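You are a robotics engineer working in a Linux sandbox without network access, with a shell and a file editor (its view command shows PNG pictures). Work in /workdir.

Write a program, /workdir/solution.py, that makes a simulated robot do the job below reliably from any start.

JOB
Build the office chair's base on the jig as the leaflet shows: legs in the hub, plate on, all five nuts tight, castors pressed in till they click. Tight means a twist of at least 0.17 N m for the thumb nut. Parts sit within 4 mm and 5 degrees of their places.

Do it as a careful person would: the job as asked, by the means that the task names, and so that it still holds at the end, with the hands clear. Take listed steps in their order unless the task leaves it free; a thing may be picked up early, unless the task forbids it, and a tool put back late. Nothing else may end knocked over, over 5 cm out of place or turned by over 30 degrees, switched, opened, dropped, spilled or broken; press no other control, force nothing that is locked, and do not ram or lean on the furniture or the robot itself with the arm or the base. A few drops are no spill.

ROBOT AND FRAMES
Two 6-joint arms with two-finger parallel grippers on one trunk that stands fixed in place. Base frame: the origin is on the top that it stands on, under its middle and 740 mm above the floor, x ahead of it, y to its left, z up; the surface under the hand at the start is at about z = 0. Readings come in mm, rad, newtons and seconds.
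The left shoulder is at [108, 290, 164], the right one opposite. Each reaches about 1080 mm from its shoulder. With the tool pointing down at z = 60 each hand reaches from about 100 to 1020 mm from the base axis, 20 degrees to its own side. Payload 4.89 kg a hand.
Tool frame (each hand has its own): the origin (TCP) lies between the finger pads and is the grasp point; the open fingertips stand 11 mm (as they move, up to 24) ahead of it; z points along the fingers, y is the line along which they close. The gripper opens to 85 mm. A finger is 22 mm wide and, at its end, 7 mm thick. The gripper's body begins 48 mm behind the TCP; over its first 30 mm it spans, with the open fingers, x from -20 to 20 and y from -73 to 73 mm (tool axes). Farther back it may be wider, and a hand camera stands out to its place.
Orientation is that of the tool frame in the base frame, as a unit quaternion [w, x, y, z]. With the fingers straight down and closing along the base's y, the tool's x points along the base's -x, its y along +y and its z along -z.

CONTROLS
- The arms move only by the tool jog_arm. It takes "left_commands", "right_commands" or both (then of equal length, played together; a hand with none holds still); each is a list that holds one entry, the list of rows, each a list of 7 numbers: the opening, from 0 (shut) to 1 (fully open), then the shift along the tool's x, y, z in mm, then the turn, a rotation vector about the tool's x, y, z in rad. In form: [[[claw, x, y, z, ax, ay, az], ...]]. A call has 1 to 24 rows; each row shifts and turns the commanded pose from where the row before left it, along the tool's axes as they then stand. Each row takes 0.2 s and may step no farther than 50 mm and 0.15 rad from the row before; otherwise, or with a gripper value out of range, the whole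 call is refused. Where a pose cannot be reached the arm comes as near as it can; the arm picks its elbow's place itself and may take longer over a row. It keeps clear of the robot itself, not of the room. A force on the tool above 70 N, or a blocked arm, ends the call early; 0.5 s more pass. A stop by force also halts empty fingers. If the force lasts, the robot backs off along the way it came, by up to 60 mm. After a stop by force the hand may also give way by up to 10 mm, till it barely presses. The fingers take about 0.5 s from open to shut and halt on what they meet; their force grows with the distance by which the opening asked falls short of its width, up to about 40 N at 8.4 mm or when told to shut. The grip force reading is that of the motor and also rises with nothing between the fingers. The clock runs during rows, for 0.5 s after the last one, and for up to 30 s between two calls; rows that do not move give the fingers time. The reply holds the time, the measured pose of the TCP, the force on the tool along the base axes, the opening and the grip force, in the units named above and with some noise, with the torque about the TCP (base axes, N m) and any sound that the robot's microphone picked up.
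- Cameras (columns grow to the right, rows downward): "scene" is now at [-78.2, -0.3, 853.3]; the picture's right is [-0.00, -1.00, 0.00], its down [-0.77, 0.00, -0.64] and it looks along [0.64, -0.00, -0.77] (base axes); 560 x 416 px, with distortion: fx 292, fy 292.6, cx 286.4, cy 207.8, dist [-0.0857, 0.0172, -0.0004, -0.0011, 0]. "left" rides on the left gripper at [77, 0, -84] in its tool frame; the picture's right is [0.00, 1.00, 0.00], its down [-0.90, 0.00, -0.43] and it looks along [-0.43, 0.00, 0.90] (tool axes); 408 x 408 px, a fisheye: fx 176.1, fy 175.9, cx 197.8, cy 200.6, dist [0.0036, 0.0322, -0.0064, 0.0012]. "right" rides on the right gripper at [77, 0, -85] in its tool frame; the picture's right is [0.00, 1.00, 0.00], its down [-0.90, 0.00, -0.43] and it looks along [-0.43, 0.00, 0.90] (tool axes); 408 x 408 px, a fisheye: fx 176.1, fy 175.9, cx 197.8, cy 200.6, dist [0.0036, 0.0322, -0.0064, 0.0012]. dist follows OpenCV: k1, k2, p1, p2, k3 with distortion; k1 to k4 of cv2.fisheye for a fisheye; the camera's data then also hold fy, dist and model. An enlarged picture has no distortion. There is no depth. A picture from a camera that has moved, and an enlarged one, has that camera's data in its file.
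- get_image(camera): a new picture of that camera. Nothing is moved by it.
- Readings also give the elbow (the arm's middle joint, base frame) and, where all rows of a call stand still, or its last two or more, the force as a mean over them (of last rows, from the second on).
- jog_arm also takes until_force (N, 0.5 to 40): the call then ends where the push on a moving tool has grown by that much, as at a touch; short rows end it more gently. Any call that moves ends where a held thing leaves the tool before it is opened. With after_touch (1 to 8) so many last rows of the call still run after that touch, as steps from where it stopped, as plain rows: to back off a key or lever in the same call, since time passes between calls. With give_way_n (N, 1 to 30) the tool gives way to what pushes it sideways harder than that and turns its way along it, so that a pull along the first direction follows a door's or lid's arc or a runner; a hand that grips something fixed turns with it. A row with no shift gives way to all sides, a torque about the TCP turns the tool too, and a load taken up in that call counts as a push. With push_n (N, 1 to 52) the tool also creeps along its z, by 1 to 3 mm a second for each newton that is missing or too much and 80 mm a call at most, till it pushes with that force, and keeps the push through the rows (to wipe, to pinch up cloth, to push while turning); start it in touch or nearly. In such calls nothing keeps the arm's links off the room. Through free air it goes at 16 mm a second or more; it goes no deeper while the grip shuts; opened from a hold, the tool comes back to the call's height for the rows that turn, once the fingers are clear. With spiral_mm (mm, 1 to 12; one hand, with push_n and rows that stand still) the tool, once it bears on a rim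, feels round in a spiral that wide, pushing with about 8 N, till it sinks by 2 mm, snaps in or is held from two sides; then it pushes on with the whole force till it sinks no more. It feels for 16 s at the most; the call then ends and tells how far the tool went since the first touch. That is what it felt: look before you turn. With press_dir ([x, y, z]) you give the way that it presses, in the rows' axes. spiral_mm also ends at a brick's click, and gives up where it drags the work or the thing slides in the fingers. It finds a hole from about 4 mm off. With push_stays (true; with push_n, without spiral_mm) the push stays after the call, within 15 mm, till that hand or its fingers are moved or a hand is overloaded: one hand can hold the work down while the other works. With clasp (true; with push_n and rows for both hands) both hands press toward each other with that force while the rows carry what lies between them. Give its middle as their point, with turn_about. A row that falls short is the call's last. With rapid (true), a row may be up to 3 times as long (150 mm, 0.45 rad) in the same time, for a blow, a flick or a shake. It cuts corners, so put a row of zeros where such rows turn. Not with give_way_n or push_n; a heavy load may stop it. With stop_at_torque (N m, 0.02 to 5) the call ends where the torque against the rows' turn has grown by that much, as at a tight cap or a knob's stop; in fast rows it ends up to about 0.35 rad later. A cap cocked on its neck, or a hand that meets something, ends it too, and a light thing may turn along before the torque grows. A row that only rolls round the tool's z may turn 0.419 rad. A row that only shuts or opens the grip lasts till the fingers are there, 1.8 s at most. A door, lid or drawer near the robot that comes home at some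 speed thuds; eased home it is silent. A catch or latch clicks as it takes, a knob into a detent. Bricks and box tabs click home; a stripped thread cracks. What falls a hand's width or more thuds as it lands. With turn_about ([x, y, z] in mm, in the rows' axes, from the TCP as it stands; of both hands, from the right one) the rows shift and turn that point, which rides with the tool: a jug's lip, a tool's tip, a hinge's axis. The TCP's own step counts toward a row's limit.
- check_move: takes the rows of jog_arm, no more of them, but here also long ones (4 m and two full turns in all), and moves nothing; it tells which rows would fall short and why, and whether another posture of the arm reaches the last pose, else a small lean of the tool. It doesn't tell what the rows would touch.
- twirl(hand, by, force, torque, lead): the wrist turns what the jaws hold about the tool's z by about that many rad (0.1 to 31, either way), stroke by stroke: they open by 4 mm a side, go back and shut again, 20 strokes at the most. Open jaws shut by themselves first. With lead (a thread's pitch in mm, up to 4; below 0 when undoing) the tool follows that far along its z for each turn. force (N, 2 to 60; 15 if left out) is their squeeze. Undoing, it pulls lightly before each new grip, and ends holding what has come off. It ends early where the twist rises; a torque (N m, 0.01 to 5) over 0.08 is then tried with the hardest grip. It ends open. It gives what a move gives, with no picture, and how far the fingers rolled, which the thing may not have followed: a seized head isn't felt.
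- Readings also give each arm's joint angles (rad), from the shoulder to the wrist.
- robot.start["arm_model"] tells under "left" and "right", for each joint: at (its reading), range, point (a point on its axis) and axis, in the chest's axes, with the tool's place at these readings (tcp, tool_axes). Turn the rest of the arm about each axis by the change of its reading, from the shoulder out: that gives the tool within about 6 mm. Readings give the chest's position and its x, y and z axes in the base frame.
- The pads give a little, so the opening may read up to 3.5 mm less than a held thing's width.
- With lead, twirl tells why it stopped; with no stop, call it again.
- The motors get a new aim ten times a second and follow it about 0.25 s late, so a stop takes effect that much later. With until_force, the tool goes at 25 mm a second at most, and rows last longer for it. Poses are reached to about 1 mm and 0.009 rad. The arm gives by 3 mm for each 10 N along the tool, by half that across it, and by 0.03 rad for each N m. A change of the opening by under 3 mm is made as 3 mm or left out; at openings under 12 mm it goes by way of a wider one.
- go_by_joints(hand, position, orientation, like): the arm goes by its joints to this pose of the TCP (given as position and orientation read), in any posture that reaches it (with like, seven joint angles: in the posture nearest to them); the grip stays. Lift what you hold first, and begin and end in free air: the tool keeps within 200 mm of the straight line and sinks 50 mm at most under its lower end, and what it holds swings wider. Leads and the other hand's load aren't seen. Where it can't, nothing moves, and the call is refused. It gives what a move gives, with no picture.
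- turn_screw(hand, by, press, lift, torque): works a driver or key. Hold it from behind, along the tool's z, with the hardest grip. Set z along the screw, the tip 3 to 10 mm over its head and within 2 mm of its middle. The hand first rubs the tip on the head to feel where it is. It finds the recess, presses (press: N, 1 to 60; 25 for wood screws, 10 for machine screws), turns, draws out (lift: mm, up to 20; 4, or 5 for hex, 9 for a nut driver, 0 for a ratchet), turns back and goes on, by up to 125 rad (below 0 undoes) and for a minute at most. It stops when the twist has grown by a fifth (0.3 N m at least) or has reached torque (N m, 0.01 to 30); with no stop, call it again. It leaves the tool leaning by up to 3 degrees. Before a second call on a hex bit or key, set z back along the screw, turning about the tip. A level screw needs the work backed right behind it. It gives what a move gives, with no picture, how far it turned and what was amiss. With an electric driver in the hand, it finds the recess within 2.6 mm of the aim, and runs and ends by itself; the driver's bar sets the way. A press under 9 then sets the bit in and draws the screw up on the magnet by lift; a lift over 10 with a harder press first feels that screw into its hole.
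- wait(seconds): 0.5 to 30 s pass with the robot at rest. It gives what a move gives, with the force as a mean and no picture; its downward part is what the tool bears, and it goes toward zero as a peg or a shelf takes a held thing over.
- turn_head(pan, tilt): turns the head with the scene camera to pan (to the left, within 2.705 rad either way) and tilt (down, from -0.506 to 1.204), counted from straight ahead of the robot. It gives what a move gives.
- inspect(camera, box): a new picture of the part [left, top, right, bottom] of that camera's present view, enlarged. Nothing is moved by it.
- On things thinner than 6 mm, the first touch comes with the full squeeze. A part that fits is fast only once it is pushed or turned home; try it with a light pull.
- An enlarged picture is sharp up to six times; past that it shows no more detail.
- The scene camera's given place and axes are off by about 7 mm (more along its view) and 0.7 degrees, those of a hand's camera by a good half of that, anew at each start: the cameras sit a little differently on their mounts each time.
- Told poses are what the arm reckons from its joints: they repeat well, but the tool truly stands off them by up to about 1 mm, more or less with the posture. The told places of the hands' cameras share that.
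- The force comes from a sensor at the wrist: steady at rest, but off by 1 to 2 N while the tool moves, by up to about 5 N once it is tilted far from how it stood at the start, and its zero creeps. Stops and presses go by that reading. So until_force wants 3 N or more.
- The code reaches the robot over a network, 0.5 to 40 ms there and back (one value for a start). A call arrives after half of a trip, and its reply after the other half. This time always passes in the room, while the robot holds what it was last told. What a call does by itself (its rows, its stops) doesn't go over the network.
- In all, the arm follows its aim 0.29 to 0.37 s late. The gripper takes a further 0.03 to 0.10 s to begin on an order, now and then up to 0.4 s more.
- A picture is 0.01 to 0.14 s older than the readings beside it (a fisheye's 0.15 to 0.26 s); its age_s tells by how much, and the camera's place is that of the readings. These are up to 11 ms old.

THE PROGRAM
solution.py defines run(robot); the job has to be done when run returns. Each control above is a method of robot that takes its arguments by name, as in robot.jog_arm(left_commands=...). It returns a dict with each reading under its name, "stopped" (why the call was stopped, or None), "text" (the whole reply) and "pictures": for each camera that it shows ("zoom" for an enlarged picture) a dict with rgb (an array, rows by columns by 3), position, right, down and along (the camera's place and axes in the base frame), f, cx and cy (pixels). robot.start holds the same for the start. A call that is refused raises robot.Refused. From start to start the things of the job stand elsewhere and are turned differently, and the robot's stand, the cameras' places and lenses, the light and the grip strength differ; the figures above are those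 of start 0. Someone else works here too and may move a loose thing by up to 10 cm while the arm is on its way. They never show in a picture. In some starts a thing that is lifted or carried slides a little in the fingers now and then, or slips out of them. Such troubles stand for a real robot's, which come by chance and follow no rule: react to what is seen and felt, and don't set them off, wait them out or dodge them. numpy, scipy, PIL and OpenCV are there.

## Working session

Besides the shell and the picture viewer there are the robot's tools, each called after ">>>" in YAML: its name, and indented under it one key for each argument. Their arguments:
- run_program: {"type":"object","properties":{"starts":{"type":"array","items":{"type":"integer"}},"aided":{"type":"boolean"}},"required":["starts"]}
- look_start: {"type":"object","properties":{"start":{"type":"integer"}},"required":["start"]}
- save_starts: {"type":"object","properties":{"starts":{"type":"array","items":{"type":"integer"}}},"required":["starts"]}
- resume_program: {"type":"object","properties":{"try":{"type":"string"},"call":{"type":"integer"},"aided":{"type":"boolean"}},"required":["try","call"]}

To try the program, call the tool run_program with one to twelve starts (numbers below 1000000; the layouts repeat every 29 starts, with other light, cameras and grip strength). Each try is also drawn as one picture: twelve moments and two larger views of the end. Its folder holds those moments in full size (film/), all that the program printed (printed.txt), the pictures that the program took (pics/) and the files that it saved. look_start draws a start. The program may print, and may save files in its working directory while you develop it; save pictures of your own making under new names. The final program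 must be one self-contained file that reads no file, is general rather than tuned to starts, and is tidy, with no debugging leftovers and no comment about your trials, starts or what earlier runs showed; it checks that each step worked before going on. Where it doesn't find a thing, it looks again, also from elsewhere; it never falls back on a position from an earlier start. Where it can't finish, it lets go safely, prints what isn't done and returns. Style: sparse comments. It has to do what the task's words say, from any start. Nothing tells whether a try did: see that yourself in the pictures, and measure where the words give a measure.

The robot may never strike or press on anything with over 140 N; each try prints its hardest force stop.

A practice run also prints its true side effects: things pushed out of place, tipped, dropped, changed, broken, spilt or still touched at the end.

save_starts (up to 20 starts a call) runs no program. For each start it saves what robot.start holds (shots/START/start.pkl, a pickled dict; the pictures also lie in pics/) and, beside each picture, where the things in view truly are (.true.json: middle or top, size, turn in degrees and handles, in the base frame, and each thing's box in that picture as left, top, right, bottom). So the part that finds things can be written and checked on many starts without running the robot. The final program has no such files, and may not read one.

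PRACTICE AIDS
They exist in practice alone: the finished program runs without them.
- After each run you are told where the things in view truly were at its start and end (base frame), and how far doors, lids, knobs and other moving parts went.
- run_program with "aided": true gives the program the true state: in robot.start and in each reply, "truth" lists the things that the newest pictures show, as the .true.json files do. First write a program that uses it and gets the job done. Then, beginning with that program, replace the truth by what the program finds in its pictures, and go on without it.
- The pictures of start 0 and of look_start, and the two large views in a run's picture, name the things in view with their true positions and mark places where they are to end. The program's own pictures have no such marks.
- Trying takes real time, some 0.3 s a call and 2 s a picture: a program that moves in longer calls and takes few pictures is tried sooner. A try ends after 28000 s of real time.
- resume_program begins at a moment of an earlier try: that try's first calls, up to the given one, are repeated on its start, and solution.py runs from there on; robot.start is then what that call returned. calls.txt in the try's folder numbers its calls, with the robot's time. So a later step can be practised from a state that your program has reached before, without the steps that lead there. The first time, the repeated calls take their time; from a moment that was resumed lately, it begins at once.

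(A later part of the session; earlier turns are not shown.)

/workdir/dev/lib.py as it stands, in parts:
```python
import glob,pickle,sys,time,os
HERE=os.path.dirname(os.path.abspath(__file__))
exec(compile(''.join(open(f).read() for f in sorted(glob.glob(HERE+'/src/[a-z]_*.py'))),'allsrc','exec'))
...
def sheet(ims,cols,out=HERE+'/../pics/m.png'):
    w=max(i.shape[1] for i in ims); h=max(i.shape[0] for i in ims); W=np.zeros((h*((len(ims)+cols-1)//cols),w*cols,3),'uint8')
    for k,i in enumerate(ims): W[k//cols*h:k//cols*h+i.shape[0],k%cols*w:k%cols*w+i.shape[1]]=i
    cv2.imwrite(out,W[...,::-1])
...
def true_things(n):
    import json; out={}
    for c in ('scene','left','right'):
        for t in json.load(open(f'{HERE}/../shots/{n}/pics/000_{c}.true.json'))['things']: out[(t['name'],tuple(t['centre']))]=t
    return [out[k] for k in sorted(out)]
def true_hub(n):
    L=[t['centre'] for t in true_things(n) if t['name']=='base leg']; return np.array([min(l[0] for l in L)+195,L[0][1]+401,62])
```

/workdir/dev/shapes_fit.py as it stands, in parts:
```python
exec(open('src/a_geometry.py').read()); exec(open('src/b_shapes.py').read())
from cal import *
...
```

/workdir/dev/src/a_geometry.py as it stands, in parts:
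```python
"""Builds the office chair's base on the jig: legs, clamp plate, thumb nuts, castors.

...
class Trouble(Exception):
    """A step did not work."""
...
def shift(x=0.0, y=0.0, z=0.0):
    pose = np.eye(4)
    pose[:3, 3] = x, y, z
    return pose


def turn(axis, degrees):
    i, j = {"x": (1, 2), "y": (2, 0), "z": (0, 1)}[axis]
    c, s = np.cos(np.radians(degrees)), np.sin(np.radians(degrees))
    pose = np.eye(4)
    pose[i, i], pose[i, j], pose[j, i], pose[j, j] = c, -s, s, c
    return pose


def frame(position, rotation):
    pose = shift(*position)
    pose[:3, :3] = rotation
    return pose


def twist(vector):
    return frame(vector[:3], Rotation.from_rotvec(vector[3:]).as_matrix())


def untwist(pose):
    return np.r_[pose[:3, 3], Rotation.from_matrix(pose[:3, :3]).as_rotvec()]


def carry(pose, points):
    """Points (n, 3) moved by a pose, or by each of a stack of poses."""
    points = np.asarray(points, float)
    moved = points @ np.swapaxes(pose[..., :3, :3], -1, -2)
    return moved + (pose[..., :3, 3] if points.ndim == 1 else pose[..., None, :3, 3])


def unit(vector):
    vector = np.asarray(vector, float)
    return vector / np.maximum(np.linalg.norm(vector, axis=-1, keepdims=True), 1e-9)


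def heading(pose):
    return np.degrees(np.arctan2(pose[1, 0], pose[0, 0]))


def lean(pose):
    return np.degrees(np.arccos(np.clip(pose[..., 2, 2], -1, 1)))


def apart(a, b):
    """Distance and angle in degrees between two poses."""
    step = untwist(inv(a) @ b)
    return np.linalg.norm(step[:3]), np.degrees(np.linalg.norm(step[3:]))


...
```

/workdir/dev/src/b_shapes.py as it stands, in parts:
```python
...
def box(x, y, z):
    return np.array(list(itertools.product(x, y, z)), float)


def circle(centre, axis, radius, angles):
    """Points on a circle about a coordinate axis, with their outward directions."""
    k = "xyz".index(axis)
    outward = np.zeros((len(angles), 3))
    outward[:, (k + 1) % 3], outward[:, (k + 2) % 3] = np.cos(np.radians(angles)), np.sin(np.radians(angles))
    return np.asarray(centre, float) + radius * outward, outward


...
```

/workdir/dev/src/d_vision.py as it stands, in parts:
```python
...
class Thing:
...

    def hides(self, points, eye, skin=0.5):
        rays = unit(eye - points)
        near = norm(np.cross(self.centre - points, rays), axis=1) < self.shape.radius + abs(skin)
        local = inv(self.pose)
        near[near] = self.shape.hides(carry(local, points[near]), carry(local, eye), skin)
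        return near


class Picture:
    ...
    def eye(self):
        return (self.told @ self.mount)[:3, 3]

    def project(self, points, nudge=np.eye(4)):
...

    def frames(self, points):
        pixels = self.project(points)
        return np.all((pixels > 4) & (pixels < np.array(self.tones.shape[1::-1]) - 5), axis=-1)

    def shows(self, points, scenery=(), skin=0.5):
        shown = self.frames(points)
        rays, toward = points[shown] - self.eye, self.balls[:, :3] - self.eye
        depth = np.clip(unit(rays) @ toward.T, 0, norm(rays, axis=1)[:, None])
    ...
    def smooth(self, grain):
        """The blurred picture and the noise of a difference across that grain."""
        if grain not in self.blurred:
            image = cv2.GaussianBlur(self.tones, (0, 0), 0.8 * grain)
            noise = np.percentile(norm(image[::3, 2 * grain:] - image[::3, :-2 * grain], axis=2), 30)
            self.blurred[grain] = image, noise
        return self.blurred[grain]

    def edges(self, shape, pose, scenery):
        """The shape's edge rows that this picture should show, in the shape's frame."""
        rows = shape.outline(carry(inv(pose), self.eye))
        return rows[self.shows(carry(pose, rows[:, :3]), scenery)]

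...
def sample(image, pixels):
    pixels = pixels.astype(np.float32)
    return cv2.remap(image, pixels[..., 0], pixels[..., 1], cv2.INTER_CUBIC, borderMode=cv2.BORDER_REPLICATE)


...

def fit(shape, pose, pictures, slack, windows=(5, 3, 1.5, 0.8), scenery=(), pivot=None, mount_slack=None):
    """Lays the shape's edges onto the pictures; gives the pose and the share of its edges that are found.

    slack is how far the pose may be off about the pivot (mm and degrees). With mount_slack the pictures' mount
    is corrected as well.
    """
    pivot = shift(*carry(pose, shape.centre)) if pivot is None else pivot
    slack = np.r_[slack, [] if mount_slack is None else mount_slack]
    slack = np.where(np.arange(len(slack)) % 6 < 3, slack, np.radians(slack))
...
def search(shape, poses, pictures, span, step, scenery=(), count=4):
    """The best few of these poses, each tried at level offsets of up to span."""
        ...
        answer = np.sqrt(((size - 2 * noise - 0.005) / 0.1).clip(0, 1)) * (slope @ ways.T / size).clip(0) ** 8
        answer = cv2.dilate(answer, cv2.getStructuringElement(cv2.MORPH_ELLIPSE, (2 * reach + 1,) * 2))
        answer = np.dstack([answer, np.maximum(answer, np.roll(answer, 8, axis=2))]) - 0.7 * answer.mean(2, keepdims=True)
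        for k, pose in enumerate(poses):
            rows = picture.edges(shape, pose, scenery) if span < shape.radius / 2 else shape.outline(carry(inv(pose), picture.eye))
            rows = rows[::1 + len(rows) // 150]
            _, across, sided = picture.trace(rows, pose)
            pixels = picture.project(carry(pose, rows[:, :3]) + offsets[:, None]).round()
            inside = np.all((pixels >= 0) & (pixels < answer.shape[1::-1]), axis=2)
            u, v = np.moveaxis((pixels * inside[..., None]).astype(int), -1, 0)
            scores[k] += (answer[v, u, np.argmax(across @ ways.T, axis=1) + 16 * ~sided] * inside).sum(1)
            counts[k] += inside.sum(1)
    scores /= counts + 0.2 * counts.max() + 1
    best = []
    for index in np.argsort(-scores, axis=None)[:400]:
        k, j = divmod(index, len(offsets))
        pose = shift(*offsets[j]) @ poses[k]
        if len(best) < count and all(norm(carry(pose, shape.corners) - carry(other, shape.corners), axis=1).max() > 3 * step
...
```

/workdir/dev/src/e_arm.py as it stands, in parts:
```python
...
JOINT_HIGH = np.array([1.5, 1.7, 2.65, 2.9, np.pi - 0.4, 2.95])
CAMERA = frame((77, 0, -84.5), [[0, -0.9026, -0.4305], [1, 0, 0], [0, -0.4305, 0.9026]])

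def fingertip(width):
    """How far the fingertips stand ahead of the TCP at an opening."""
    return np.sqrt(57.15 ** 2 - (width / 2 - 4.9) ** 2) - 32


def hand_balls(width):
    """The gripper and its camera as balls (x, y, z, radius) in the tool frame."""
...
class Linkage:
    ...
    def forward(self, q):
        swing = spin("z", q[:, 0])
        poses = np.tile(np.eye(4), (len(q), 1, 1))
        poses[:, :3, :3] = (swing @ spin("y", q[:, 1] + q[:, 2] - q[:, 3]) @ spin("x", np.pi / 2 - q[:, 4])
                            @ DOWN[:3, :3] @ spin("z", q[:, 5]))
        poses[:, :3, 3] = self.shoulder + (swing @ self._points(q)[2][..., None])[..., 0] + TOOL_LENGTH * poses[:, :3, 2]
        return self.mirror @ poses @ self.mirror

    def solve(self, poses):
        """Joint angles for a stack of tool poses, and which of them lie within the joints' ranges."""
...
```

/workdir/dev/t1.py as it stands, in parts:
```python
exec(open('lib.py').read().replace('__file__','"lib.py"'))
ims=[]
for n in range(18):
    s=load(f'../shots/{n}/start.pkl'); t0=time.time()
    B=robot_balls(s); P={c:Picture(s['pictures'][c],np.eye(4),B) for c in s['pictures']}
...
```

View /workdir/pics/m.png

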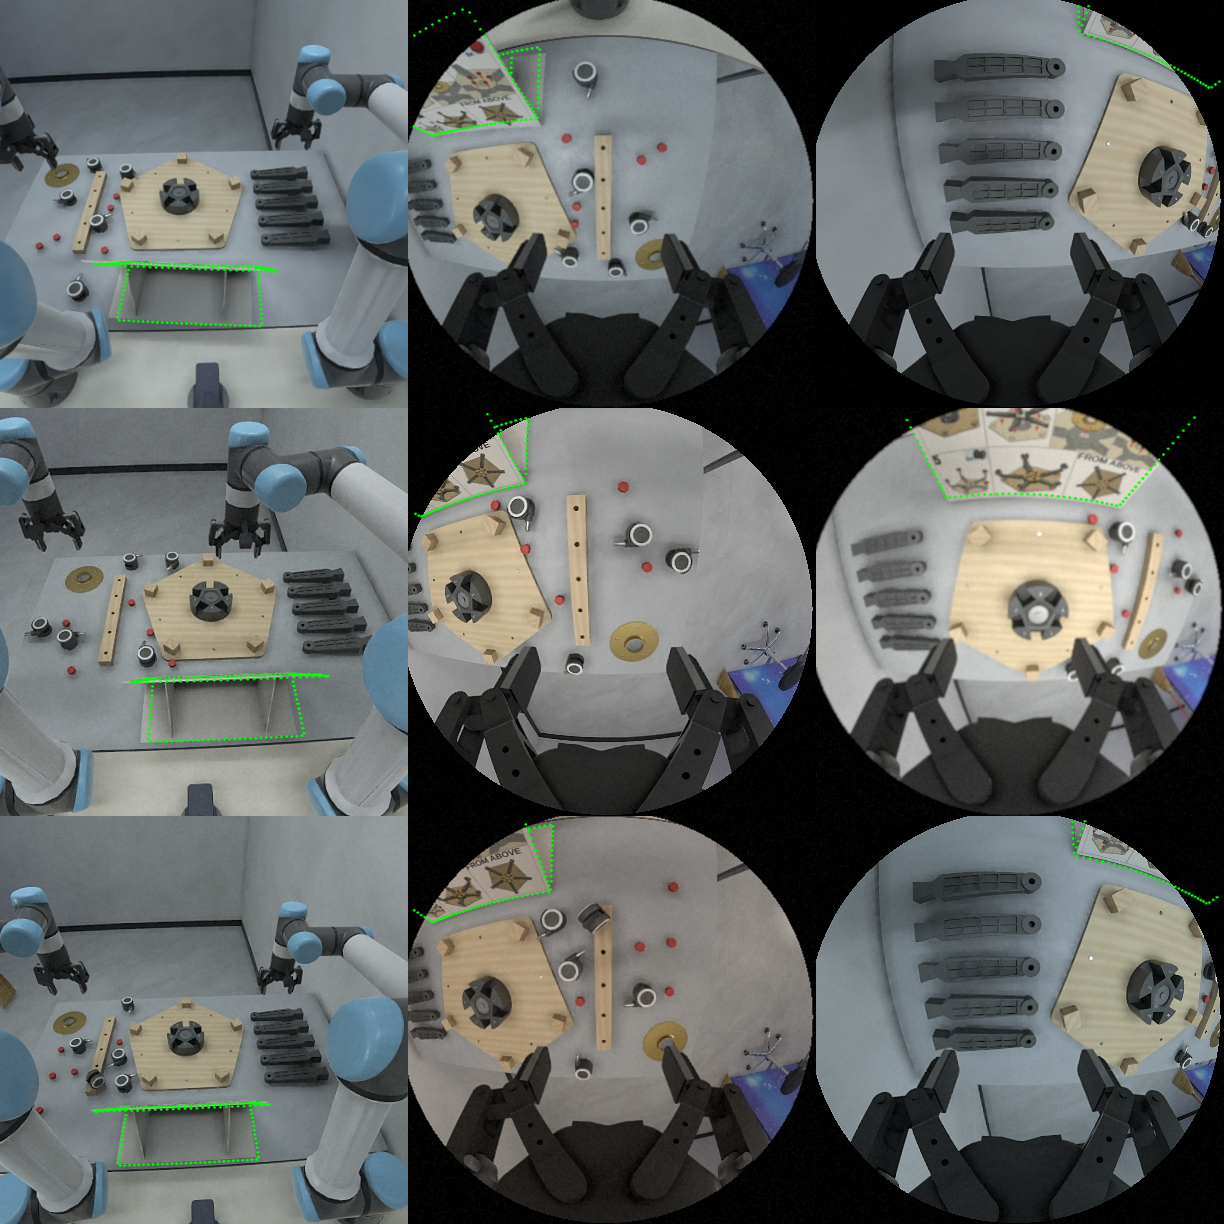

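```bash
cd /workdir/dev/src; df -h /workdir | tail -1; python3 - <<'E'
s=open('d_vision.py').read()
s=s.replace('''    def frames(self, points):
        pixels = self.project(points)
        return np.all((pixels > 4) & (pixels < np.array(self.tones.shape[1::-1]) - 5), axis=-1)

    def shows(self, points, scenery=(), skin=0.5):
        shown = self.frames(points)
''','''    def frames(self, pixels):
        inside = np.all((pixels > 4) & (pixels < np.array(self.tones.shape[1::-1]) - 5), axis=-1)
        if self.data.get("model") == "fisheye":
            inside &= norm(pixels - (self.data["cx"], self.data["cy"]), axis=-1) < 0.46 * len(self.tones)
        return inside

    def shows(self, points, scenery=(), skin=0.5):
        shown = self.frames(self.project(points))
''')
s=s.replace('''            inside = np.all((pixels >= 0) & (pixels < answer.shape[1::-1]), axis=2)
''','''            inside = picture.frames(pixels)
''')
open('d_vision.py','w').write(s)
E
cat >> e_arm.py <<'E'


def placed(pose, balls):
    centres = carry(pose, balls[:, :3])
    return np.concatenate([centres, np.broadcast_to(balls[:, 3:], (*centres.shape[:-1], 1))], -1)


def between(a, b, shares):
    step = untwist(inv(a) @ b)
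    return np.array([a @ twist(share * step) for share in shares])


class Arm(Linkage):
    """Moves one arm, and knows what it holds."""

    def __init__(self, bench, side):
        super().__init__(side)
        self.bench, self.side = bench, side
        self.aim, self.claw = self.pose, 1.0
        self.mount = np.eye(4)
        self.load, self.hold = None, None

    def read(self, name):
        return self.bench.reading[f"{self.side}_{name}"]

    @property
    def pose(self):
        w, x, y, z = self.read("orientation")
        return frame(self.read("position"), Rotation.from_quat([x, y, z, w]).as_matrix())

    @property
    def joints(self):
        return np.delete(self.read("joint angles"), 2)

    @property
    def width(self):
        return float(np.clip(self.read("gripper_width"), 0, 85))

    @property
    def other(self):
        return next(arm for arm in self.bench.arms if arm is not self)

    def body(self):
        return np.vstack([self.balls(self.joints[None])[0], placed(self.pose, hand_balls(self.width))])

    def clearance(self, poses, width, things, load=None, most=25.0):
        """The least gap at each tool pose, up to most; minus infinity where it is out of reach."""
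        q, reached = self.solve(poses)
        hand = hand_balls(width) if load is None else np.vstack([hand_balls(width), load])
        balls = np.concatenate([self.balls(q[reached]) + (0, 0, 0, 8), placed(poses[reached], hand)], 1)
        gaps = np.full(len(poses), -np.inf)
        gaps[reached] = gap(balls.reshape(-1, 4), things, most).reshape(balls.shape[:2]).min(1)
        return gaps

    def jog(self, poses, rest=0, **options):
        """Plays one row to each pose and then some rows at rest; gives the reason if it was stopped."""
        poses = [self.aim, *poses]
        poses += [poses[-1]] * rest
        rows = [[self.claw, *map(float, untwist(inv(a) @ b))] for a, b in zip(poses, poses[1:])]
        for first in range(0, len(rows), 24):
            stopped = self.bench.call("jog_arm", **{f"{self.side}_commands": [rows[first:first + 24]]}, **options)["stopped"]
            if stopped:
                break
        distance, angle = apart(poses[-1], self.pose)
        self.aim = self.pose if stopped or "push_n" in options or distance > 3 or angle > 1.2 else poses[-1]
        return stopped

    def line(self, goal, stride=20.0, rest=0, **options):
        distance, angle = apart(self.aim, goal)
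        count = int(max(distance / stride, angle / 5)) + 1
        return self.jog(between(self.aim, goal, np.arange(1, count + 1) / count), rest, **options)

    def grip(self, width):
        self.claw = float(np.clip(width / 85, 0, 1))
        self.jog([], rest=1)

    def route(self, goal):
        """Tool poses for a clear way to the goal."""
        things = [thing for thing in self.bench.things if thing is not self.load]
        load = None if self.load is None else placed(self.hold, self.load.shape.skin())
        width = max(self.width, 85 * self.claw)
        start, end = self.solve(np.array([self.aim, goal]))[0]
        raise_arm = np.array([0, -1, 0, -1, 0, 0])
        ways = [[start + a * raise_arm, end + b * raise_arm] for a, b in sorted(
            itertools.product((0, 0.08, 0.18, 0.32, 0.5), repeat=2), key=sum)]
        chance = np.random.default_rng(0)
        ways += [[start + 0.1 * raise_arm, (start + end) / 2 + 0.3 * raise_arm + chance.normal(0, 0.35, 6), end + 0.1 * raise_arm]
                 for _ in range(40)]
        best, best_score = None, -np.inf
        for way in ways:
            rows = [self._stretch(a, b) for a, b in zip([start, *way], [*way, end]) if abs(a - b).max() > 1e-6]
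            dense = self.forward(np.vstack([start[None], *[fine for fine, _ in rows]]))
            gaps = self.clearance(dense, width, things, load)
            gone = np.r_[0, np.cumsum(norm(np.diff(dense[:, :3, 3], axis=0), axis=1))]
            wanted = np.minimum(18, np.minimum(gaps[0] + 0.15 * gone, gaps[-1] + 0.15 * (gone[-1] - gone)) - 1)
            score = np.min(gaps - wanted) if gaps.min() >= min(gaps[0], gaps[-1], 6) - 2 and gaps.min() > -np.inf else -np.inf
            if score > best_score:
                best, best_score = [pose for _, coarse in rows for pose in self.forward(coarse)], score
            if score >= 0:
                break
        if best is None:
            raise Trouble(f"the {self.side} arm has no clear way")
        return best

    def _stretch(self, a, b):
        """Joint angles from a to b: close together for checking, and one to a row, eased at both ends."""
        poses = self.forward(np.linspace(a, b, 21))
        steps = np.array([apart(first, second) for first, second in zip(poses, poses[1:])]).max(0) * 20
        size = max(steps[0] / (32 if self.load else 42), steps[1] / 7.5, abs(a - b).max() / 0.16)
        count = int(size) + 3
        pace = np.minimum(1, np.minimum(np.arange(count) + 1, count - np.arange(count)) / 2.5)
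        return np.linspace(a, b, int(3 * size) + 3)[1:], a + np.outer(np.cumsum(pace) / pace.sum(), b - a)

    def travel(self, goal):
        """Through free air to the goal, and to rest there."""
        self.other.make_way()
        stopped = self.jog(self.route(goal), rest=2)
        if not stopped and apart(self.aim, goal)[0] > 0.5:
            stopped = self.line(goal, rest=2)
        if stopped:
            raise Trouble(f"the {self.side} arm was stopped: {stopped}")

    def make_way(self):
        home = self.forward(np.array([HOME]))[0]
        if apart(self.pose, home)[0] > 30 and self.jog(self.route(home)):
            raise Trouble(f"the {self.side} arm could not make way")

    def regard(self, point, distance, tilt=0, unlike=None):
        """Brings the camera this far from the point, at about this tilt, and from another side than unlike."""
        views = [(a, t, r, d) for t in (0, 15, 30, 45) for a in range(0, 360 if t else 1, 45)
                 for r in range(0, 360, 45) for d in (1, 1.3, 1.7)]
        poses = np.array([shift(*point) @ turn("z", a) @ turn("y", t) @ turn("z", r) @ DOWN @ shift(-77, 0, 84.5 - d * distance)
                          for a, t, r, d in views])
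        eyes = carry(poses, CAMERA[:3, 3])
        tilts, distances = np.array(views)[:, [1, 3]].T
        costs = norm((self.solve(poses)[0] - self.joints) * (2, 2, 2, 1, 1, 0.6), axis=1) + abs(tilts - tilt) / 12 + 6 * distances
        if unlike is not None:
            costs += 100 * (unit(eyes - point) @ unit(unlike - point) > np.cos(np.radians(24)))
        costs[self.clearance(poses, 85, self.bench.things) < 12] = np.inf
        for k in np.argsort(costs)[:np.sum(costs < np.inf)]:
            if not any(thing.hides(point[None] + (0, 0, 25), eyes[k])[0] for thing in self.bench.things if thing.shape is LEAFLET):
                self.claw = 1.0
                return self.travel(poses[k])
        raise Trouble(f"the {self.side} camera cannot be brought there")

    def picture(self, point=None, radius=0.0):
        """The hand camera's whole view, or the part around a point, enlarged."""
        if point is None:
            data = self.bench.call("get_image", camera=self.side)["pictures"][self.side]
        else:
            lens = self.bench.lenses[self.side]
            x, y, z = carry(inv(self.pose @ CAMERA @ self.mount), point)
            middle = (lens["cx"], lens["cy"]) + lens["f"] * np.arctan2(np.hypot(x, y), z) * unit([x, y])
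            half = np.clip(lens["f"] * np.arctan(radius / norm([x, y, z])), 34, 130)
            middle = middle.clip(half, len(lens["rgb"]) - half)
            corners = [int(value) for value in np.r_[middle - half, middle + half]]
            data = self.bench.call("inspect", camera=self.side, box=corners)["pictures"]["zoom"]
        return Picture(data, self.mount, self.bench.body())
E
python3 - <<'E'
s=open('e_arm.py').read()
s=s.replace('CAMERA = frame','HOME = (-0.05, -0.35, 1.75, 1.4, np.pi / 2, 0)\nCAMERA = frame')
s=s.replace('''def between(a, b''','''def gap(balls, things, most=25.0):
    """How far each ball is from the nearest thing, up to most."""
    gaps = np.full(len(balls), most)
    for thing in things:
        near = np.flatnonzero(norm(balls[:, :3] - thing.centre, axis=1) < thing.shape.radius + balls[:, 3] + most)
        if len(near):
            distance = thing.shape.distance(carry(inv(thing.pose), balls[near, :3]), balls[near, 3] + most)
            gaps[near] = np.minimum(gaps[near], distance - balls[near, 3])
    return gaps


def between(a, b''')
open('e_arm.py','w').write(s)
s=open('b_shapes.py').read()
s=s.replace('''    def hides(self''','''    def skin(self):
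        """Points on the surface, as balls of no size."""
        points = np.vstack([self.corners[::1 + len(self.corners) // 60], self.edges[::1 + len(self.edges) // 60, :3]])
        return np.c_[points, np.zeros(len(points))]

    def hides(self''')
open('b_shapes.py','w').write(s)
E
cat > f_bench.py <<'E'


# ---------------------------------------------------------------- finding things

def resting(shape, up):
    """The pose in which a shape lies on the plane z = 0 with this side up, its centre over the origin."""
    pose = frame((0, 0, 0), Rotation.align_vectors([[0, 0, 1]], [up])[0].as_matrix())
    x, y, _ = carry(pose, shape.centre)
    return shift(-x, -y, -carry(pose, shape.corners)[:, 2].min()) @ pose


@dataclass(eq=False)
class Kind:
    name: str
    shape: Shape
    count: int
    colour: str
    area: float
    ups: list
    headings: np.ndarray
    span: float
    step: float
    distance: float

    def __post_init__(self):
        self.rests = [resting(self.shape, up) for up in self.ups]


LEGS = Kind("leg", LEG, 5, "dark", 5000, [(-0.168, 0, 0.986), (0.04, 1, 0), (0.04, -1, 0), (0.09, 0, -1)],
            np.arange(0, 360, 4), 42, 6, 260)
PLATES = Kind("clamp plate", PLATE, 1, "brass", 4000, [(0, 0, 1)], np.arange(0, 72, 3), 36, 3, 220)
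NUTS = Kind("thumb nut", NUT, 5, "red", 120, [(0, 0, 1), (0, 0, -1), (1, 0, 0)], np.arange(0, 360, 15), 12, 1.5, 170)
CASTORS = Kind("castor", CASTOR, 5, "dark", 800, [(0, 1, 0), (0, -1, 0), *circle((0, 0, 0), "y", 1, np.arange(0, 360, 30))[1]],
               np.arange(0, 360, 12), 21, 3.5, 200)
KINDS = {kind.shape: kind for kind in (LEGS, PLATES, NUTS, CASTORS)}
TABLE = np.array([(-470, 290), (-620, 645)])
CELL = 2.5


class Bench:
    """The robot's latest readings, and where everything is."""

    def __init__(self, robot):
        self.robot, self.reading = robot, robot.start
        self.lenses = robot.start["pictures"]
        self.arms = self.left, self.right = Arm(self, "left"), Arm(self, "right")
        self.room, self.jig, self.hub, self.leaflet = (Thing(shape, np.eye(4)) for shape in (ROOM, JIG, HUB, LEAFLET))
        self.things = [self.room, self.jig, self.hub, self.leaflet, Thing(MAST, np.eye(4))]

    def call(self, control, **arguments):
        self.reading = getattr(self.robot, control)(**arguments)
        return self.reading

    def body(self):
        return np.vstack([arm.body() for arm in self.arms])

    def loose(self, kind=None):
        return [thing for thing in self.things if thing.loose and (kind is None or thing.shape is kind.shape)]

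    def around(self, thing=None):
        """What may hide the thing."""
        return [other for other in self.things if other is not thing and other.shape not in (ROOM, MAST)]

    def set_hub(self, pose):
        self.hub.pose = shift(*pose[:2, 3], HUB_TOP) @ turn("z", heading(pose))
        self.jig.pose = self.room.pose = self.hub.pose @ shift(z=-HUB_TOP)

    def find_jig(self):
        pictures = [Picture(data, np.eye(4), self.body()) for data in self.lenses.values()]
        for _ in range(3):
            guesses = search(JIG, [shift(690) @ turn("z", angle) for angle in range(-32, 33, 8)], pictures, 240, 12, count=6)
            guesses = [fit(JIG, pose, pictures, (20, 20, 0.1, 0.1, 0.1, 8), (20, 12, 8))[0] @ shift(z=HUB_TOP) for pose in guesses]
            found = [fit(HUB, pose, [picture], (15, 15, 0.1, 0.1, 0.1, 3), (16, 10, 6)) for pose in guesses for picture in pictures]
            pose, share = max(found, key=lambda result: result[1])
            if share > 0.55:
                self.set_hub(pose)
                return self.find_leaflet(pictures)
            pictures = [Picture(self.call("inspect", camera="scene", box=[110, 60, 450, 320])["pictures"]["zoom"], np.eye(4), self.body())]
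            pictures += [arm.picture() for arm in self.arms]
        raise Trouble("the jig was not found")

    def find_leaflet(self, pictures):
        poses = [self.jig.pose @ shift(-260) @ turn("z", angle) for angle in range(-24, 25, 3)]
        pose = search(LEAFLET, poses, pictures, 200, 10)[0]
        self.leaflet.pose, share = fit(LEAFLET, pose, pictures, (10, 10, 0.1, 0.1, 0.1, 2), (14, 10, 7))
        return share

    def calibrate(self, arm):
        """Finds how the hand's camera sits on its mount, from views of the hub from all round."""
        top, pictures = self.hub.pose[:3, 3], []
        views = [(0, 0, roll, aside) for roll, aside in ((0, 0), (100, 50), (170, -40), (-100, 50), (0, -70), (0, 70))]
        views += [(side, 30, 0, 0) for side in (90, 180, 270)]
        poses = np.array([shift(*top) @ turn("z", side) @ turn("y", tilt) @ turn("z", roll - side) @ DOWN @ shift(-77, aside, -135)
                          for side, tilt, roll, aside in views])
        poses = poses[arm.clearance(poses, 85, self.things) > 12]
        if len(poses) < 4:
            raise Trouble(f"the {arm.side} camera cannot be brought over the hub")
        arm.claw = 1.0
        for pose in poses[np.argsort(arm.solve(poses)[0][:, 5])]:
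            arm.travel(pose)
            pictures.append(arm.picture(self.hub.pose[:3, 3], 100))
            if len(pictures) == 1:
                guess = search(HUB, [self.hub.pose @ turn("z", angle) for angle in (-6, -3, 0, 3, 6)], pictures, 30, 3)[0]
                self.set_hub(fit(HUB, guess, pictures, (5, 5, 2, 0.1, 0.1, 3))[0])
        pose, share = fit(HUB, self.hub.pose, pictures, (8, 8, 0.3, 0.05, 0.05, 2), (9, 6, 4, 2.5, 1.5, 0.8, 0.8),
                          pivot=self.hub.pose, mount_slack=(4, 4, 4, 0.5, 0.5, 0.5))
        if share < 0.4:
            raise Trouble(f"the {arm.side} camera does not show the hub clearly")
        arm.mount = pictures[0].mount
        self.set_hub(pose)
        return share

    def ground(self, point):
        """The height of what is fixed under a point."""
        heights = np.arange(0.0, 90)
        column = np.c_[np.tile(point[:2], (90, 1)), heights, np.zeros(90)]
        inside = gap(column, [thing for thing in self.things if not thing.loose and thing.shape is not LEAFLET]) <= 0
        return heights[inside].max(initial=0)

    def recognise(self, kind, point, pictures, scenery):
        """The best fit of this kind of part near a point, in any way that it can lie."""
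        under = shift(*point[:2], self.ground(point))
        poses = [under @ turn("z", angle) @ rest for rest in kind.rests for angle in kind.headings]
        slack = (5, 5, 6 if len(pictures) > 1 else 3, 5, 5, 10)
        found = [fit(kind.shape, pose, pictures, slack, (1.5 * kind.step, kind.step, 0.5 * kind.step, 1), scenery)
                 for pose in search(kind.shape, poses, pictures, kind.span, kind.step, scenery, count=6)]
        return max(found, key=lambda result: result[1])

    def patches(self, picture):
        """A map of the table from one picture: its cells' places, which are in view, and their colours."""
        cells = box(*(np.arange(*ends, CELL) for ends in TABLE), [18]).reshape(len(np.arange(*TABLE[0], CELL)), -1, 3)
        cells = carry(self.jig.pose, cells)
        seen = unit(picture.eye - cells)[..., 2] > 0.55
        seen[seen] = picture.shows(cells[seen], [self.leaflet], skin=-12)
        seen = cv2.erode(seen.astype(np.uint8), np.ones((9, 9))) > 0
        image = sample(picture.smooth(1)[0], picture.project(cells)) ** 2 + 0.01
        bare = seen & (norm(cells[..., :2] - self.hub.pose[:2, 3], axis=2) > 270)
        red, green, blue = np.moveaxis(image / np.median(image[bare if bare.sum() > 500 else ...].reshape(-1, 3), axis=0), -1, 0)
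        light = cv2.morphologyEx(np.where(seen, green, 0), cv2.MORPH_CLOSE, np.ones((31, 31)))
        colours = {"red": red > 1.55 * green, "brass": (green > 1.5 * blue) & (red < 1.5 * green) & (green < 1.15),
                   "dark": (green < 0.66 * light) & (red < 1.25 * green) & (blue > 0.75 * green)}
        colours["dark"] = cv2.morphologyEx(colours["dark"].astype(np.uint8), cv2.MORPH_CLOSE, np.ones((4, 4))) > 0
        return cells, seen, {name: mask & seen for name, mask in colours.items()}

    def survey(self, arm):
        """Brings the loose things up to date with what the hand's camera sees from where it is."""
        picture = arm.picture()
        cells, seen, colours = self.patches(picture)
        for thing in self.loose():
            near = seen & (norm(cells - thing.centre, axis=2) < 2 * thing.shape.radius)
            near[near] = thing.hides(cells[near], picture.eye, 1.5)
            near[near] = picture.shows(cells[near], self.around(thing))
            kind = KINDS[thing.shape]
            if thing is not arm.load and near.sum() * CELL ** 2 > kind.area and colours[kind.colour][near].mean() < 0.4:
                self.things.remove(thing)
        for kind in KINDS.values():
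            tried = []
            while sum(thing.shape is kind.shape for thing in self.things) < kind.count + 1 and len(tried) < 8:
                point = self.blob(kind, picture, cells, colours[kind.colour], tried)
                if point is None:
                    break
                tried.append(point)
                pose, share = self.recognise(kind, point, [arm.picture(point, kind.shape.radius + kind.span)], self.around())
                if share > 0.4:
                    self.things.append(Thing(kind.shape, pose, loose=True))

    def blob(self, kind, picture, cells, mask, tried):
        """The middle of a patch of this kind's colour that nothing known accounts for."""
        mask = mask.copy()
        for thing in self.around():
            if thing.shape is HUB or thing.shape in KINDS and KINDS[thing.shape].colour == kind.colour:
                mask[mask] = ~thing.hides(cells[mask], picture.eye, -6)
        for point in tried:
            mask &= norm(cells - point, axis=2) > 0.8 * kind.shape.radius
        mask = cv2.morphologyEx(mask.astype(np.uint8), cv2.MORPH_OPEN, np.ones((3, 3) if kind is NUTS else (5, 5)))
        count, labels, stats, _ = cv2.connectedComponentsWithStats(mask)
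        if count == 1 or stats[1:, cv2.CC_STAT_AREA].max() * CELL ** 2 < kind.area:
            return None
        patch = cells[labels == 1 + np.argmax(stats[1:, cv2.CC_STAT_AREA])]
        point = patch[np.argmax(norm(patch - patch.mean(0), axis=1))]
        for reach in (1.8, 1.1, 0.9):
            point = patch[norm(patch - point, axis=1) < reach * kind.shape.radius].mean(0)
        return point
E
cd ..; cat > t2.py <<'E'
exec(open('lib.py').read().replace('__file__','"lib.py"'))
class R: pass
ims=[]
for n in range(18):
    r=R(); r.start=s=load(f'../shots/{n}/start.pkl'); t0=time.time()
    b=Bench(r); q=b.find_jig()
    print(n,b.hub.pose[:2,3]-true_hub(n)[:2],round(heading(b.hub.pose),1),'leaf',(inv(b.jig.pose)@b.leaflet.pose)[:2,3],round(heading(b.leaflet.pose),1),round(q,2),round(time.time()-t0,1))
    out=[]
    for h in('left','right'):
        p=Picture(s['pictures'][h],np.eye(4),b.body()); cells,seen,col=b.patches(p)
        im=sample(p.data['rgb'],p.project(cells))*np.where(seen,1,.3)[...,None]
        for k,c in(('red',(255,0,255)),('brass',(255,255,0)),('dark',(0,255,255))): im[col[k]]=c
        out.append(im.astype('uint8')[::-1,::-1])
    ims.append(cv2.resize(np.hstack([out[0][:,:300],out[1][:,280:]]),None,fx=.62,fy=.62,interpolation=cv2.INTER_AREA))
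sheet(ims,4)
E
python3 t2.py
```

```text
/dev/vda        252G  1.5G   80G   2% /
0 [-1.87 -6.54] 0.1 leaf [-274.99  -29.91] -4.2 0.4 2.2
1 [-5.19 -2.57] -0.5 leaf [-260.8   -93.37] 0.5 0.36 2.2
2 [-3.21 -5.36] 0.1 leaf [-222.24  -39.42] -0.3 0.43 2.2
3 [ 5.22 22.81] 0.7 leaf [-282.27    6.97] 15.8 0.39 2.1
4 [-4.18 -1.53] -0.0 leaf [-261.7     5.65] 3.1 0.64 2.2
5 [-2.68  0.13] 0.2 leaf [-274.27   -0.94] -0.5 0.51 2.2
6 [-3.06  1.68] -0.6 leaf [-254.49  -30.77] -2.0 0.47 2.3
7 [-3.17 -4.53] 0.8 leaf [-246.08    5.16] -3.3 0.54 2.3
8 [-1.14 16.49] -0.3 leaf [-278.58  -24.31] -0.6 0.48 2.2
9 [9.02 6.47] 0.2 leaf [-243.55  -29.5 ] 6.7 0.49 2.3
10 [1.52 5.74] -0.3 leaf [-253.78   64.43] -1.4 0.83 2.2
11 [-0.13  8.79] 0.3 leaf [-270.68   -9.03] -1.0 0.39 2.2
12 [-1.71 -2.94] 0.2 leaf [-222.5   -41.23] -0.3 0.6 2.3
13 [4.42 0.04] -0.8 leaf [-251.3   -22.23] -6.1 0.54 2.1
14 [-1.74  0.24] -0.0 leaf [-266.8   -21.43] -0.3 0.49 2.1
15 [-2.13  1.97] -0.4 leaf [-247.28  -32.39] 0.1 0.43 2.2
16 [-2.33  1.81] 0.3 leaf [-276.49    0.28] -1.0 0.31 2.3
17 [11.65 -8.21] 0.5 leaf [-294.27  -26.82] 6.5 0.33 2.3
```

View /workdir/pics/m.png

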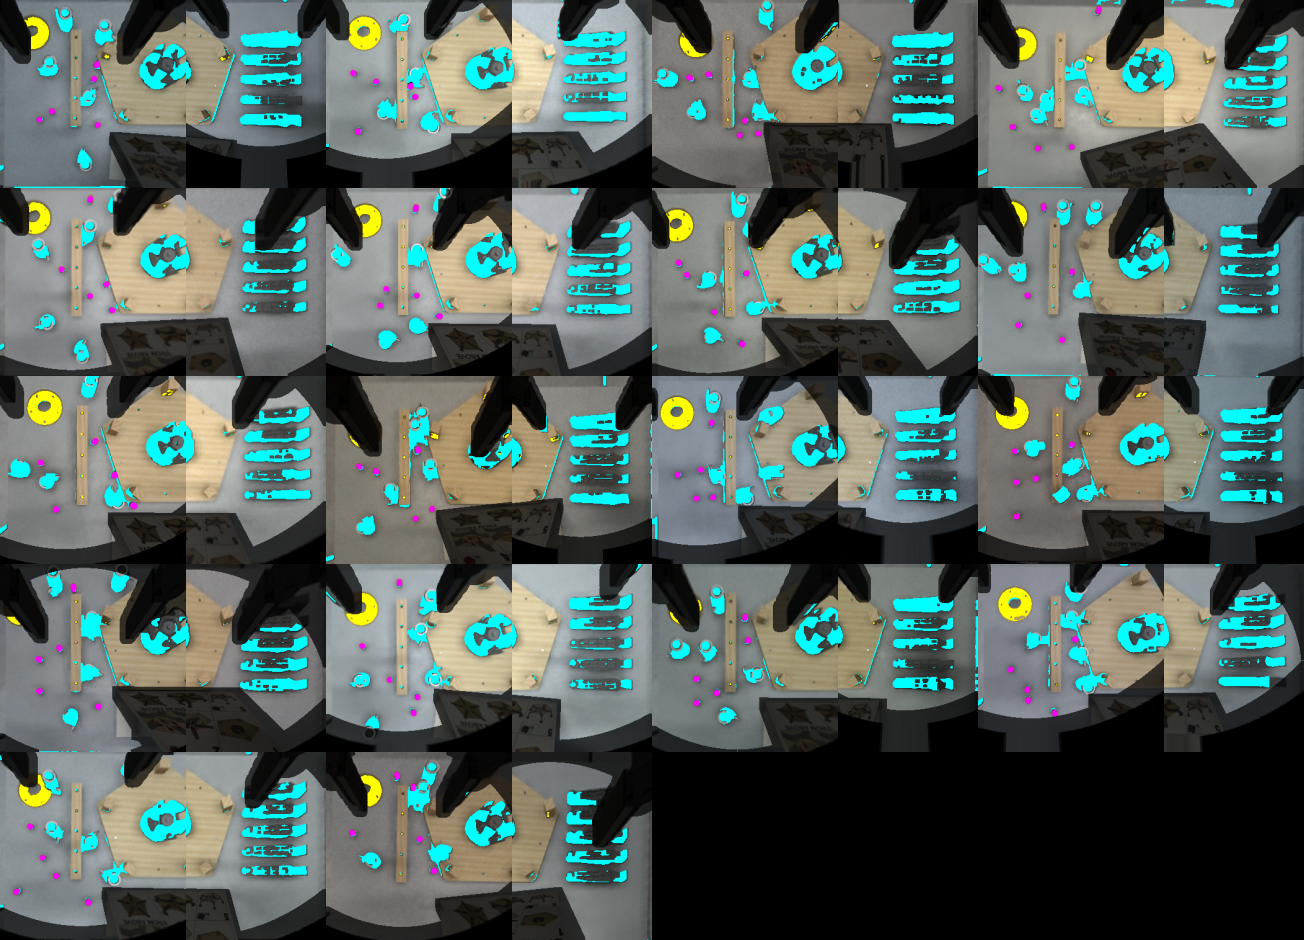

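```bash
cd /workdir/dev; cat > t3.py <<'E'
exec(open('lib.py').read().replace('__file__','"lib.py"'))
class R: pass
res={}
for n in range(18):
    r=R(); r.start=s=load(f'../shots/{n}/start.pkl')
    b=Bench(r); b.set_hub(shift(*true_hub(n))); b.leaflet.pose=b.jig.pose@shift(-250)
    p=Picture(s['pictures']['right'],np.eye(4),b.body()); cells,seen,col=b.patches(p)
    image=sample(p.smooth(1)[0],p.project(cells))**2+.01
    bare=seen&(norm(cells[...,:2]-b.hub.pose[:2,3],axis=2)>270); g=image[...,1]/np.median(image[bare][:,1])
    legs=[Thing(LEG,shift(t['centre'][0],t['centre'][1]-151,53.3)@turn('z',90)@turn('y',9.7)) for t in true_things(n) if t['name']=='base leg']
    I=[];O=bare&(cells[...,1]<b.hub.pose[1,3]-100)
    for l in legs:
        m=seen.copy(); m[m]=l.hides(cells[m],p.eye,3); I.append(m); O[O]=~l.hides(cells[O],p.eye,-8)
    line=f'{n} '
    for k in(0,31,61,91):
        L=cv2.morphologyEx(np.where(seen,g,0),cv2.MORPH_CLOSE,np.ones((k,k))) if k else 1
        v=g/np.maximum(L,1e-3)
        line+=f'| {k}: leg {max(np.percentile(v[m],75) for m in I if m.sum()>100):.2f} bg {np.percentile(v[O],1):.2f} {np.percentile(v[O],5):.2f} '
    print(line)
E
python3 t3.py
```

```text
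0 | 0: leg 0.66 bg 0.60 0.68 | 31: leg 0.85 bg 0.75 0.84 | 61: leg 0.64 bg 0.61 0.70 | 91: leg 0.58 bg 0.56 0.64 
1 | 0: leg 0.61 bg 0.39 0.73 | 31: leg 0.72 bg 0.46 0.76 | 61: leg 0.63 bg 0.37 0.71 | 91: leg 0.57 bg 0.34 0.67 
2 | 0: leg 0.61 bg 0.52 0.71 | 31: leg 0.75 bg 0.62 0.77 | 61: leg 0.67 bg 0.56 0.70 | 91: leg 0.55 bg 0.46 0.65 
3 | 0: leg 0.62 bg 0.52 0.72 | 31: leg 0.85 bg 0.59 0.74 | 61: leg 0.68 bg 0.54 0.67 | 91: leg 0.57 bg 0.46 0.65 
4 | 0: leg 0.61 bg 0.62 0.80 | 31: leg 0.88 bg 0.81 0.87 | 61: leg 0.76 bg 0.74 0.83 | 91: leg 0.60 bg 0.62 0.77 
5 | 0: leg 0.67 bg 0.35 0.64 | 31: leg 1.00 bg 0.42 0.70 | 61: leg 0.83 bg 0.39 0.65 | 91: leg 0.60 bg 0.31 0.57 
6 | 0: leg 0.59 bg 0.33 0.68 | 31: leg 0.97 bg 0.46 0.72 | 61: leg 0.91 bg 0.39 0.68 | 91: leg 0.58 bg 0.32 0.65 
7 | 0: leg 0.67 bg 0.37 0.71 | 31: leg 0.97 bg 0.52 0.77 | 61: leg 0.74 bg 0.42 0.72 | 91: leg 0.65 bg 0.37 0.67 
8 | 0: leg 0.57 bg 0.55 0.75 | 31: leg 0.73 bg 0.68 0.79 | 61: leg 0.61 bg 0.58 0.73 | 91: leg 0.54 bg 0.50 0.69 
9 | 0: leg 0.87 bg 0.33 0.70 | 31: leg 0.87 bg 0.32 0.69 | 61: leg 0.72 bg 0.29 0.65 | 91: leg 0.70 bg 0.26 0.61 
10 | 0: leg 0.63 bg 0.58 0.76 | 31: leg 0.89 bg 0.74 0.84 | 61: leg 0.63 bg 0.58 0.74 | 91: leg 0.55 bg 0.51 0.68 
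11 | 0: leg 0.64 bg 0.59 0.76 | 31: leg 0.86 bg 0.69 0.85 | 61: leg 0.63 bg 0.59 0.73 | 91: leg 0.55 bg 0.53 0.67 
12 | 0: leg 0.56 bg 0.38 0.62 | 31: leg 0.97 bg 0.56 0.74 | 61: leg 0.94 bg 0.50 0.69 | 91: leg 0.78 bg 0.39 0.60 
13 | 0: leg 0.66 bg 0.69 0.81 | 31: leg 0.79 bg 0.84 0.89 | 61: leg 0.74 bg 0.75 0.86 | 91: leg 0.63 bg 0.65 0.78 
14 | 0: leg 0.65 bg 0.53 0.69 | 31: leg 0.91 bg 0.61 0.74 | 61: leg 0.65 bg 0.53 0.64 | 91: leg 0.56 bg 0.46 0.60 
15 | 0: leg 0.67 bg 0.59 0.77 | 31: leg 0.75 bg 0.61 0.80 | 61: leg 0.62 bg 0.51 0.72 | 91: leg 0.54 bg 0.44 0.63 
16 | 0: leg 0.60 bg 0.64 0.81 | 31: leg 0.74 bg 0.72 0.80 | 61: leg 0.64 bg 0.68 0.77 | 91: leg 0.54 bg 0.59 0.71 
17 | 0: leg 0.56 bg 0.26 0.67 | 31: leg 0.99 bg 0.42 0.74 | 61: leg 0.72 bg 0.37 0.70 | 91: leg 0.59 bg 0.30 0.66 
```

```bash
cd /workdir/dev; python3 - <<'E'
s=open('src/f_bench.py').read()
s=s.replace('''        light = cv2.morphologyEx(np.where(seen, green, 0), cv2.MORPH_CLOSE, np.ones((31, 31)))
''','').replace('green < 0.66 * light','green < 0.66')
open('src/f_bench.py','w').write(s)
E
cat > src/g_grasps.py <<'E'


# ---------------------------------------------------------------- grasps

@dataclass(eq=False)
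class Grasp:
    pose: np.ndarray
    width: float
    cost: float
    final: bool


def pinches(contact, width, reach, tilt, cost=0.0, final=True, turned_cost=0.0):
    """The two grasps, half a turn apart, that close along the y of contact with the fingertips reach beyond it."""
    pose = contact @ turn("y", tilt) @ shift(z=reach - fingertip(width))
    return [Grasp(pose, width, cost, final), Grasp(pose @ turn("z", 180), width, cost + turned_cost, final)]


def leg_grasps():
    for x, z, width, cost in ((112, -11, 47.3, 0), (135, -8, 45.4, 1)):
        for tilt in (-40, -30, -20, -10, 0, 10, 20, 30, 40):
            yield from pinches(shift(x, 0, z) @ DOWN, width, 10, tilt, cost + abs(tilt) / 25, turned_cost=2)


def plate_grasps():
    for angle, tilt in itertools.product(range(0, 180, 18), (0, -12, 12, -24, 24, -36, 36)):
        reach = (6.2 - 11 * np.sin(np.radians(abs(tilt)))) / np.cos(np.radians(tilt))
        yield from pinches(turn("z", angle) @ shift(z=10) @ DOWN, 56, reach, tilt, abs(tilt) / 12)


def nut_grasps():
    for angle, tilt in itertools.product(np.arange(22.5, 180, 45), (0, -20, 20, -40, 40, -55, 55, -90, 90, -125, 125, -140, 140, 180)):
        yield from pinches(turn("z", angle) @ shift(z=15) @ DOWN, 23, 8 if tilt == 0 else 3, tilt, 0.5 * (tilt != 0), tilt == 0)


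def castor_grasps():
    for tilt in range(-180, 180, 15):
        yield from pinches(shift(12, 0, 35) @ DOWN, 48, 14, tilt, min(abs(tilt), 60) / 40, abs(tilt) <= 45)
    for tilt in range(-180, 180, 15):
        yield from pinches(shift(20, 0, 29) @ turn("z", 90) @ DOWN, 57, 12, tilt, 1, False)


GRASPS = {LEG: list(leg_grasps()), PLATE: list(plate_grasps()), NUT: list(nut_grasps()), CASTOR: list(castor_grasps())}
PLAY = 12.0


def grasp_costs(arm, shape, poses, things):
    """For each pose of a part and each grasp, how awkward it is to take it from there or to put it there."""
    grasps = GRASPS[shape]
    tools = np.array(poses)[:, None] @ np.array([grasp.pose for grasp in grasps])
    slant = 180 - lean(tools)
    gaps = np.where(slant < 62, 8.0, -np.inf)
    widths = np.broadcast_to([grasp.width for grasp in grasps], gaps.shape)
    roll = np.zeros(gaps.shape)
    for back, up in ((0, 0), (30, 0), (65, 0), (0, 35), (0, 65)):
        for width in np.unique(widths):
            chosen = (widths == width) & (gaps > 1)
            if chosen.any():
                moved = shift(z=up) @ tools[chosen] @ shift(z=-back)
                gaps[chosen] = np.minimum(gaps[chosen], arm.clearance(moved, width + PLAY, things, most=8.0))
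                roll[chosen] = np.maximum(roll[chosen], abs(arm.solve(moved)[0][:, 5]))
    return np.where((gaps > 1) & (roll < 2.85), (slant / 40) ** 2 + 6 / gaps.clip(1) + (roll > 2.6), np.inf)
E
cat > hooks.py <<'E'


# ---- dev hooks
import pickle, time, base64, zlib
np.set_printoptions(precision=2, suppress=True, linewidth=200)
_call = Bench.call
NCALL = [0]
LOG = []
VERBOSE = [False]
def call(self, control, **a):
    r = _call(self, control, **a); NCALL[0] += 1
    if r['stopped'] or VERBOSE[0] and control not in ('inspect', 'get_image'):
        side = 'left' if ('left_commands' in a or a.get('hand') == 'left') else 'right'
        extra = [l for l in r['text'].split('\n') if not l.startswith(('left_', 'right_', 'chest', 'head', 'time:', 'truth'))]
        print(f"  #{NCALL[0]} t={r['time']} {control} {({k: v for k, v in a.items() if 'commands' not in k})} p={r[side+'_position']} F={r[side+'_ft_force']} T={r[side+'_ft_torque']} w={r[side+'_gripper_width']} g={r[side+'_grasp_force']} {extra}")
    return r
Bench.call = call
_pic = Picture.__init__
def pinit(self, data, mount, balls):
    _pic(self, data, mount, balls); self.n = NCALL[0]
    d = dict(data); d['rgb'] = cv2.imencode('.png', d['rgb'])[1]
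    pickle.dump((d, mount, balls), open(f'p{NCALL[0]:04d}.pkl', 'wb'))
Picture.__init__ = pinit
NAMES = {LEG: 'leg', PLATE: 'plate', NUT: 'nut', CASTOR: 'castor'}
def show(T): return f"{T[:3,3]} ypr {Rotation.from_matrix(T[:3,:3]).as_euler('ZYX', degrees=True)}"
def checkpoint(b, name):
    st = dict(hub=b.hub.pose, leaflet=b.leaflet.pose, mounts=[a.mount for a in b.arms], n=NCALL[0],
              things=[(NAMES[t.shape], t.pose, t.loose) for t in b.things if t.shape in NAMES],
              arms=[(a.claw, a.aim, None if a.load is None else [t for t in b.things if t.shape in NAMES].index(a.load), a.hold) for a in b.arms])
    pickle.dump(st, open(f'cp_{name}.pkl', 'wb')); print('CHECKPOINT', name, 'call', NCALL[0], 't', b.reading['time'])
def restore(b):
    st = pickle.loads(zlib.decompress(base64.b64decode(STATE))); NCALL[0] = st['n']
    b.set_hub(st['hub']); b.leaflet.pose = st['leaflet']
    ts = [Thing({v: k for k, v in NAMES.items()}[n], T, l) for n, T, l in st['things']]; b.things += ts
    b.lenses = {h: dict(cx=c[0], cy=c[1], f=c[2], rgb=range(408)) for h, c in st.get('lenses', dict(left=(200, 202, 176), right=(200, 202, 176))).items()}
    for a, m, (claw, aim, load, hold) in zip(b.arms, st['mounts'], st['arms']):
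        a.mount, a.claw, a.aim, a.hold = m, claw, aim, hold; a.load = None if load is None else ts[load]
def truth(b, name=None):
    return [t for t in b.reading.get('truth', []) if name is None or name in t['name']]
E
cat > build.py <<'E'
import glob,sys,base64,zlib
src=''.join(open(f).read() for f in sorted(glob.glob('/workdir/dev/src/[a-z]_*.py')))
args=sys.argv[1:]
if args and args[0]!='final':
    src+=open('/workdir/dev/hooks.py').read()
    cp=[a for a in args if a.endswith('.pkl')]
    src+='\nSTATE = %r\n'%(base64.b64encode(zlib.compress(open(cp[0],'rb').read())) if cp else None)
    for a in args:
        if a.endswith('.py'): src+=open(a).read()
compile(src,'s','exec'); open('/workdir/solution.py','w').write(src); print(len(src.split('\n')),'lines')
E
cat > e1.py <<'E'
def run(robot):
    b = Bench(robot); t0 = time.time()
    b.find_jig(); print('hub', show(b.hub.pose), 'leaflet', show(b.leaflet.pose))
    pics = []
    for arm, y in ((b.right, -80), (b.left, 80)):
        arm.regard(carry(b.leaflet.pose, (70, y, 0)), 470); pics.append(arm.picture())
    print('leaflet', b.find_leaflet(pics), show(b.leaflet.pose))
    for arm, spots in ((b.left, [(-200, 380), (100, 400)]), (b.right, [(-30, -400)])):
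        print('cal', arm.side, b.calibrate(arm), untwist(arm.mount) * [1, 1, 1, 57.3, 57.3, 57.3], show(b.hub.pose), time.time() - t0)
        for x, y in spots:
            arm.regard(carry(b.jig.pose, (x, y, 0)), 380); b.survey(arm)
    for t in b.loose(): print(NAMES[t.shape], t.centre, show(t.pose))
    checkpoint(b, 'surveyed'); print(time.time() - t0)
E
python3 - <<'E'
s=open('/workdir/dev/hooks.py').read()
s+='''_rec = Bench.recognise
def rec(self, kind, point, pictures, scenery):
    t0 = time.time(); pose, share = _rec(self, kind, point, pictures, scenery)
    print('  recognise', kind.name, 'pic', [p.n for p in pictures], 'at', point, '->', carry(pose, kind.shape.centre), show(pose), round(share, 2), f'{time.time()-t0:.1f}s'); return pose, share
Bench.recognise = rec
'''
open('/workdir/dev/hooks.py','w').write(s)
E
python3 build.py e1.py
```

```text
1046 lines
```

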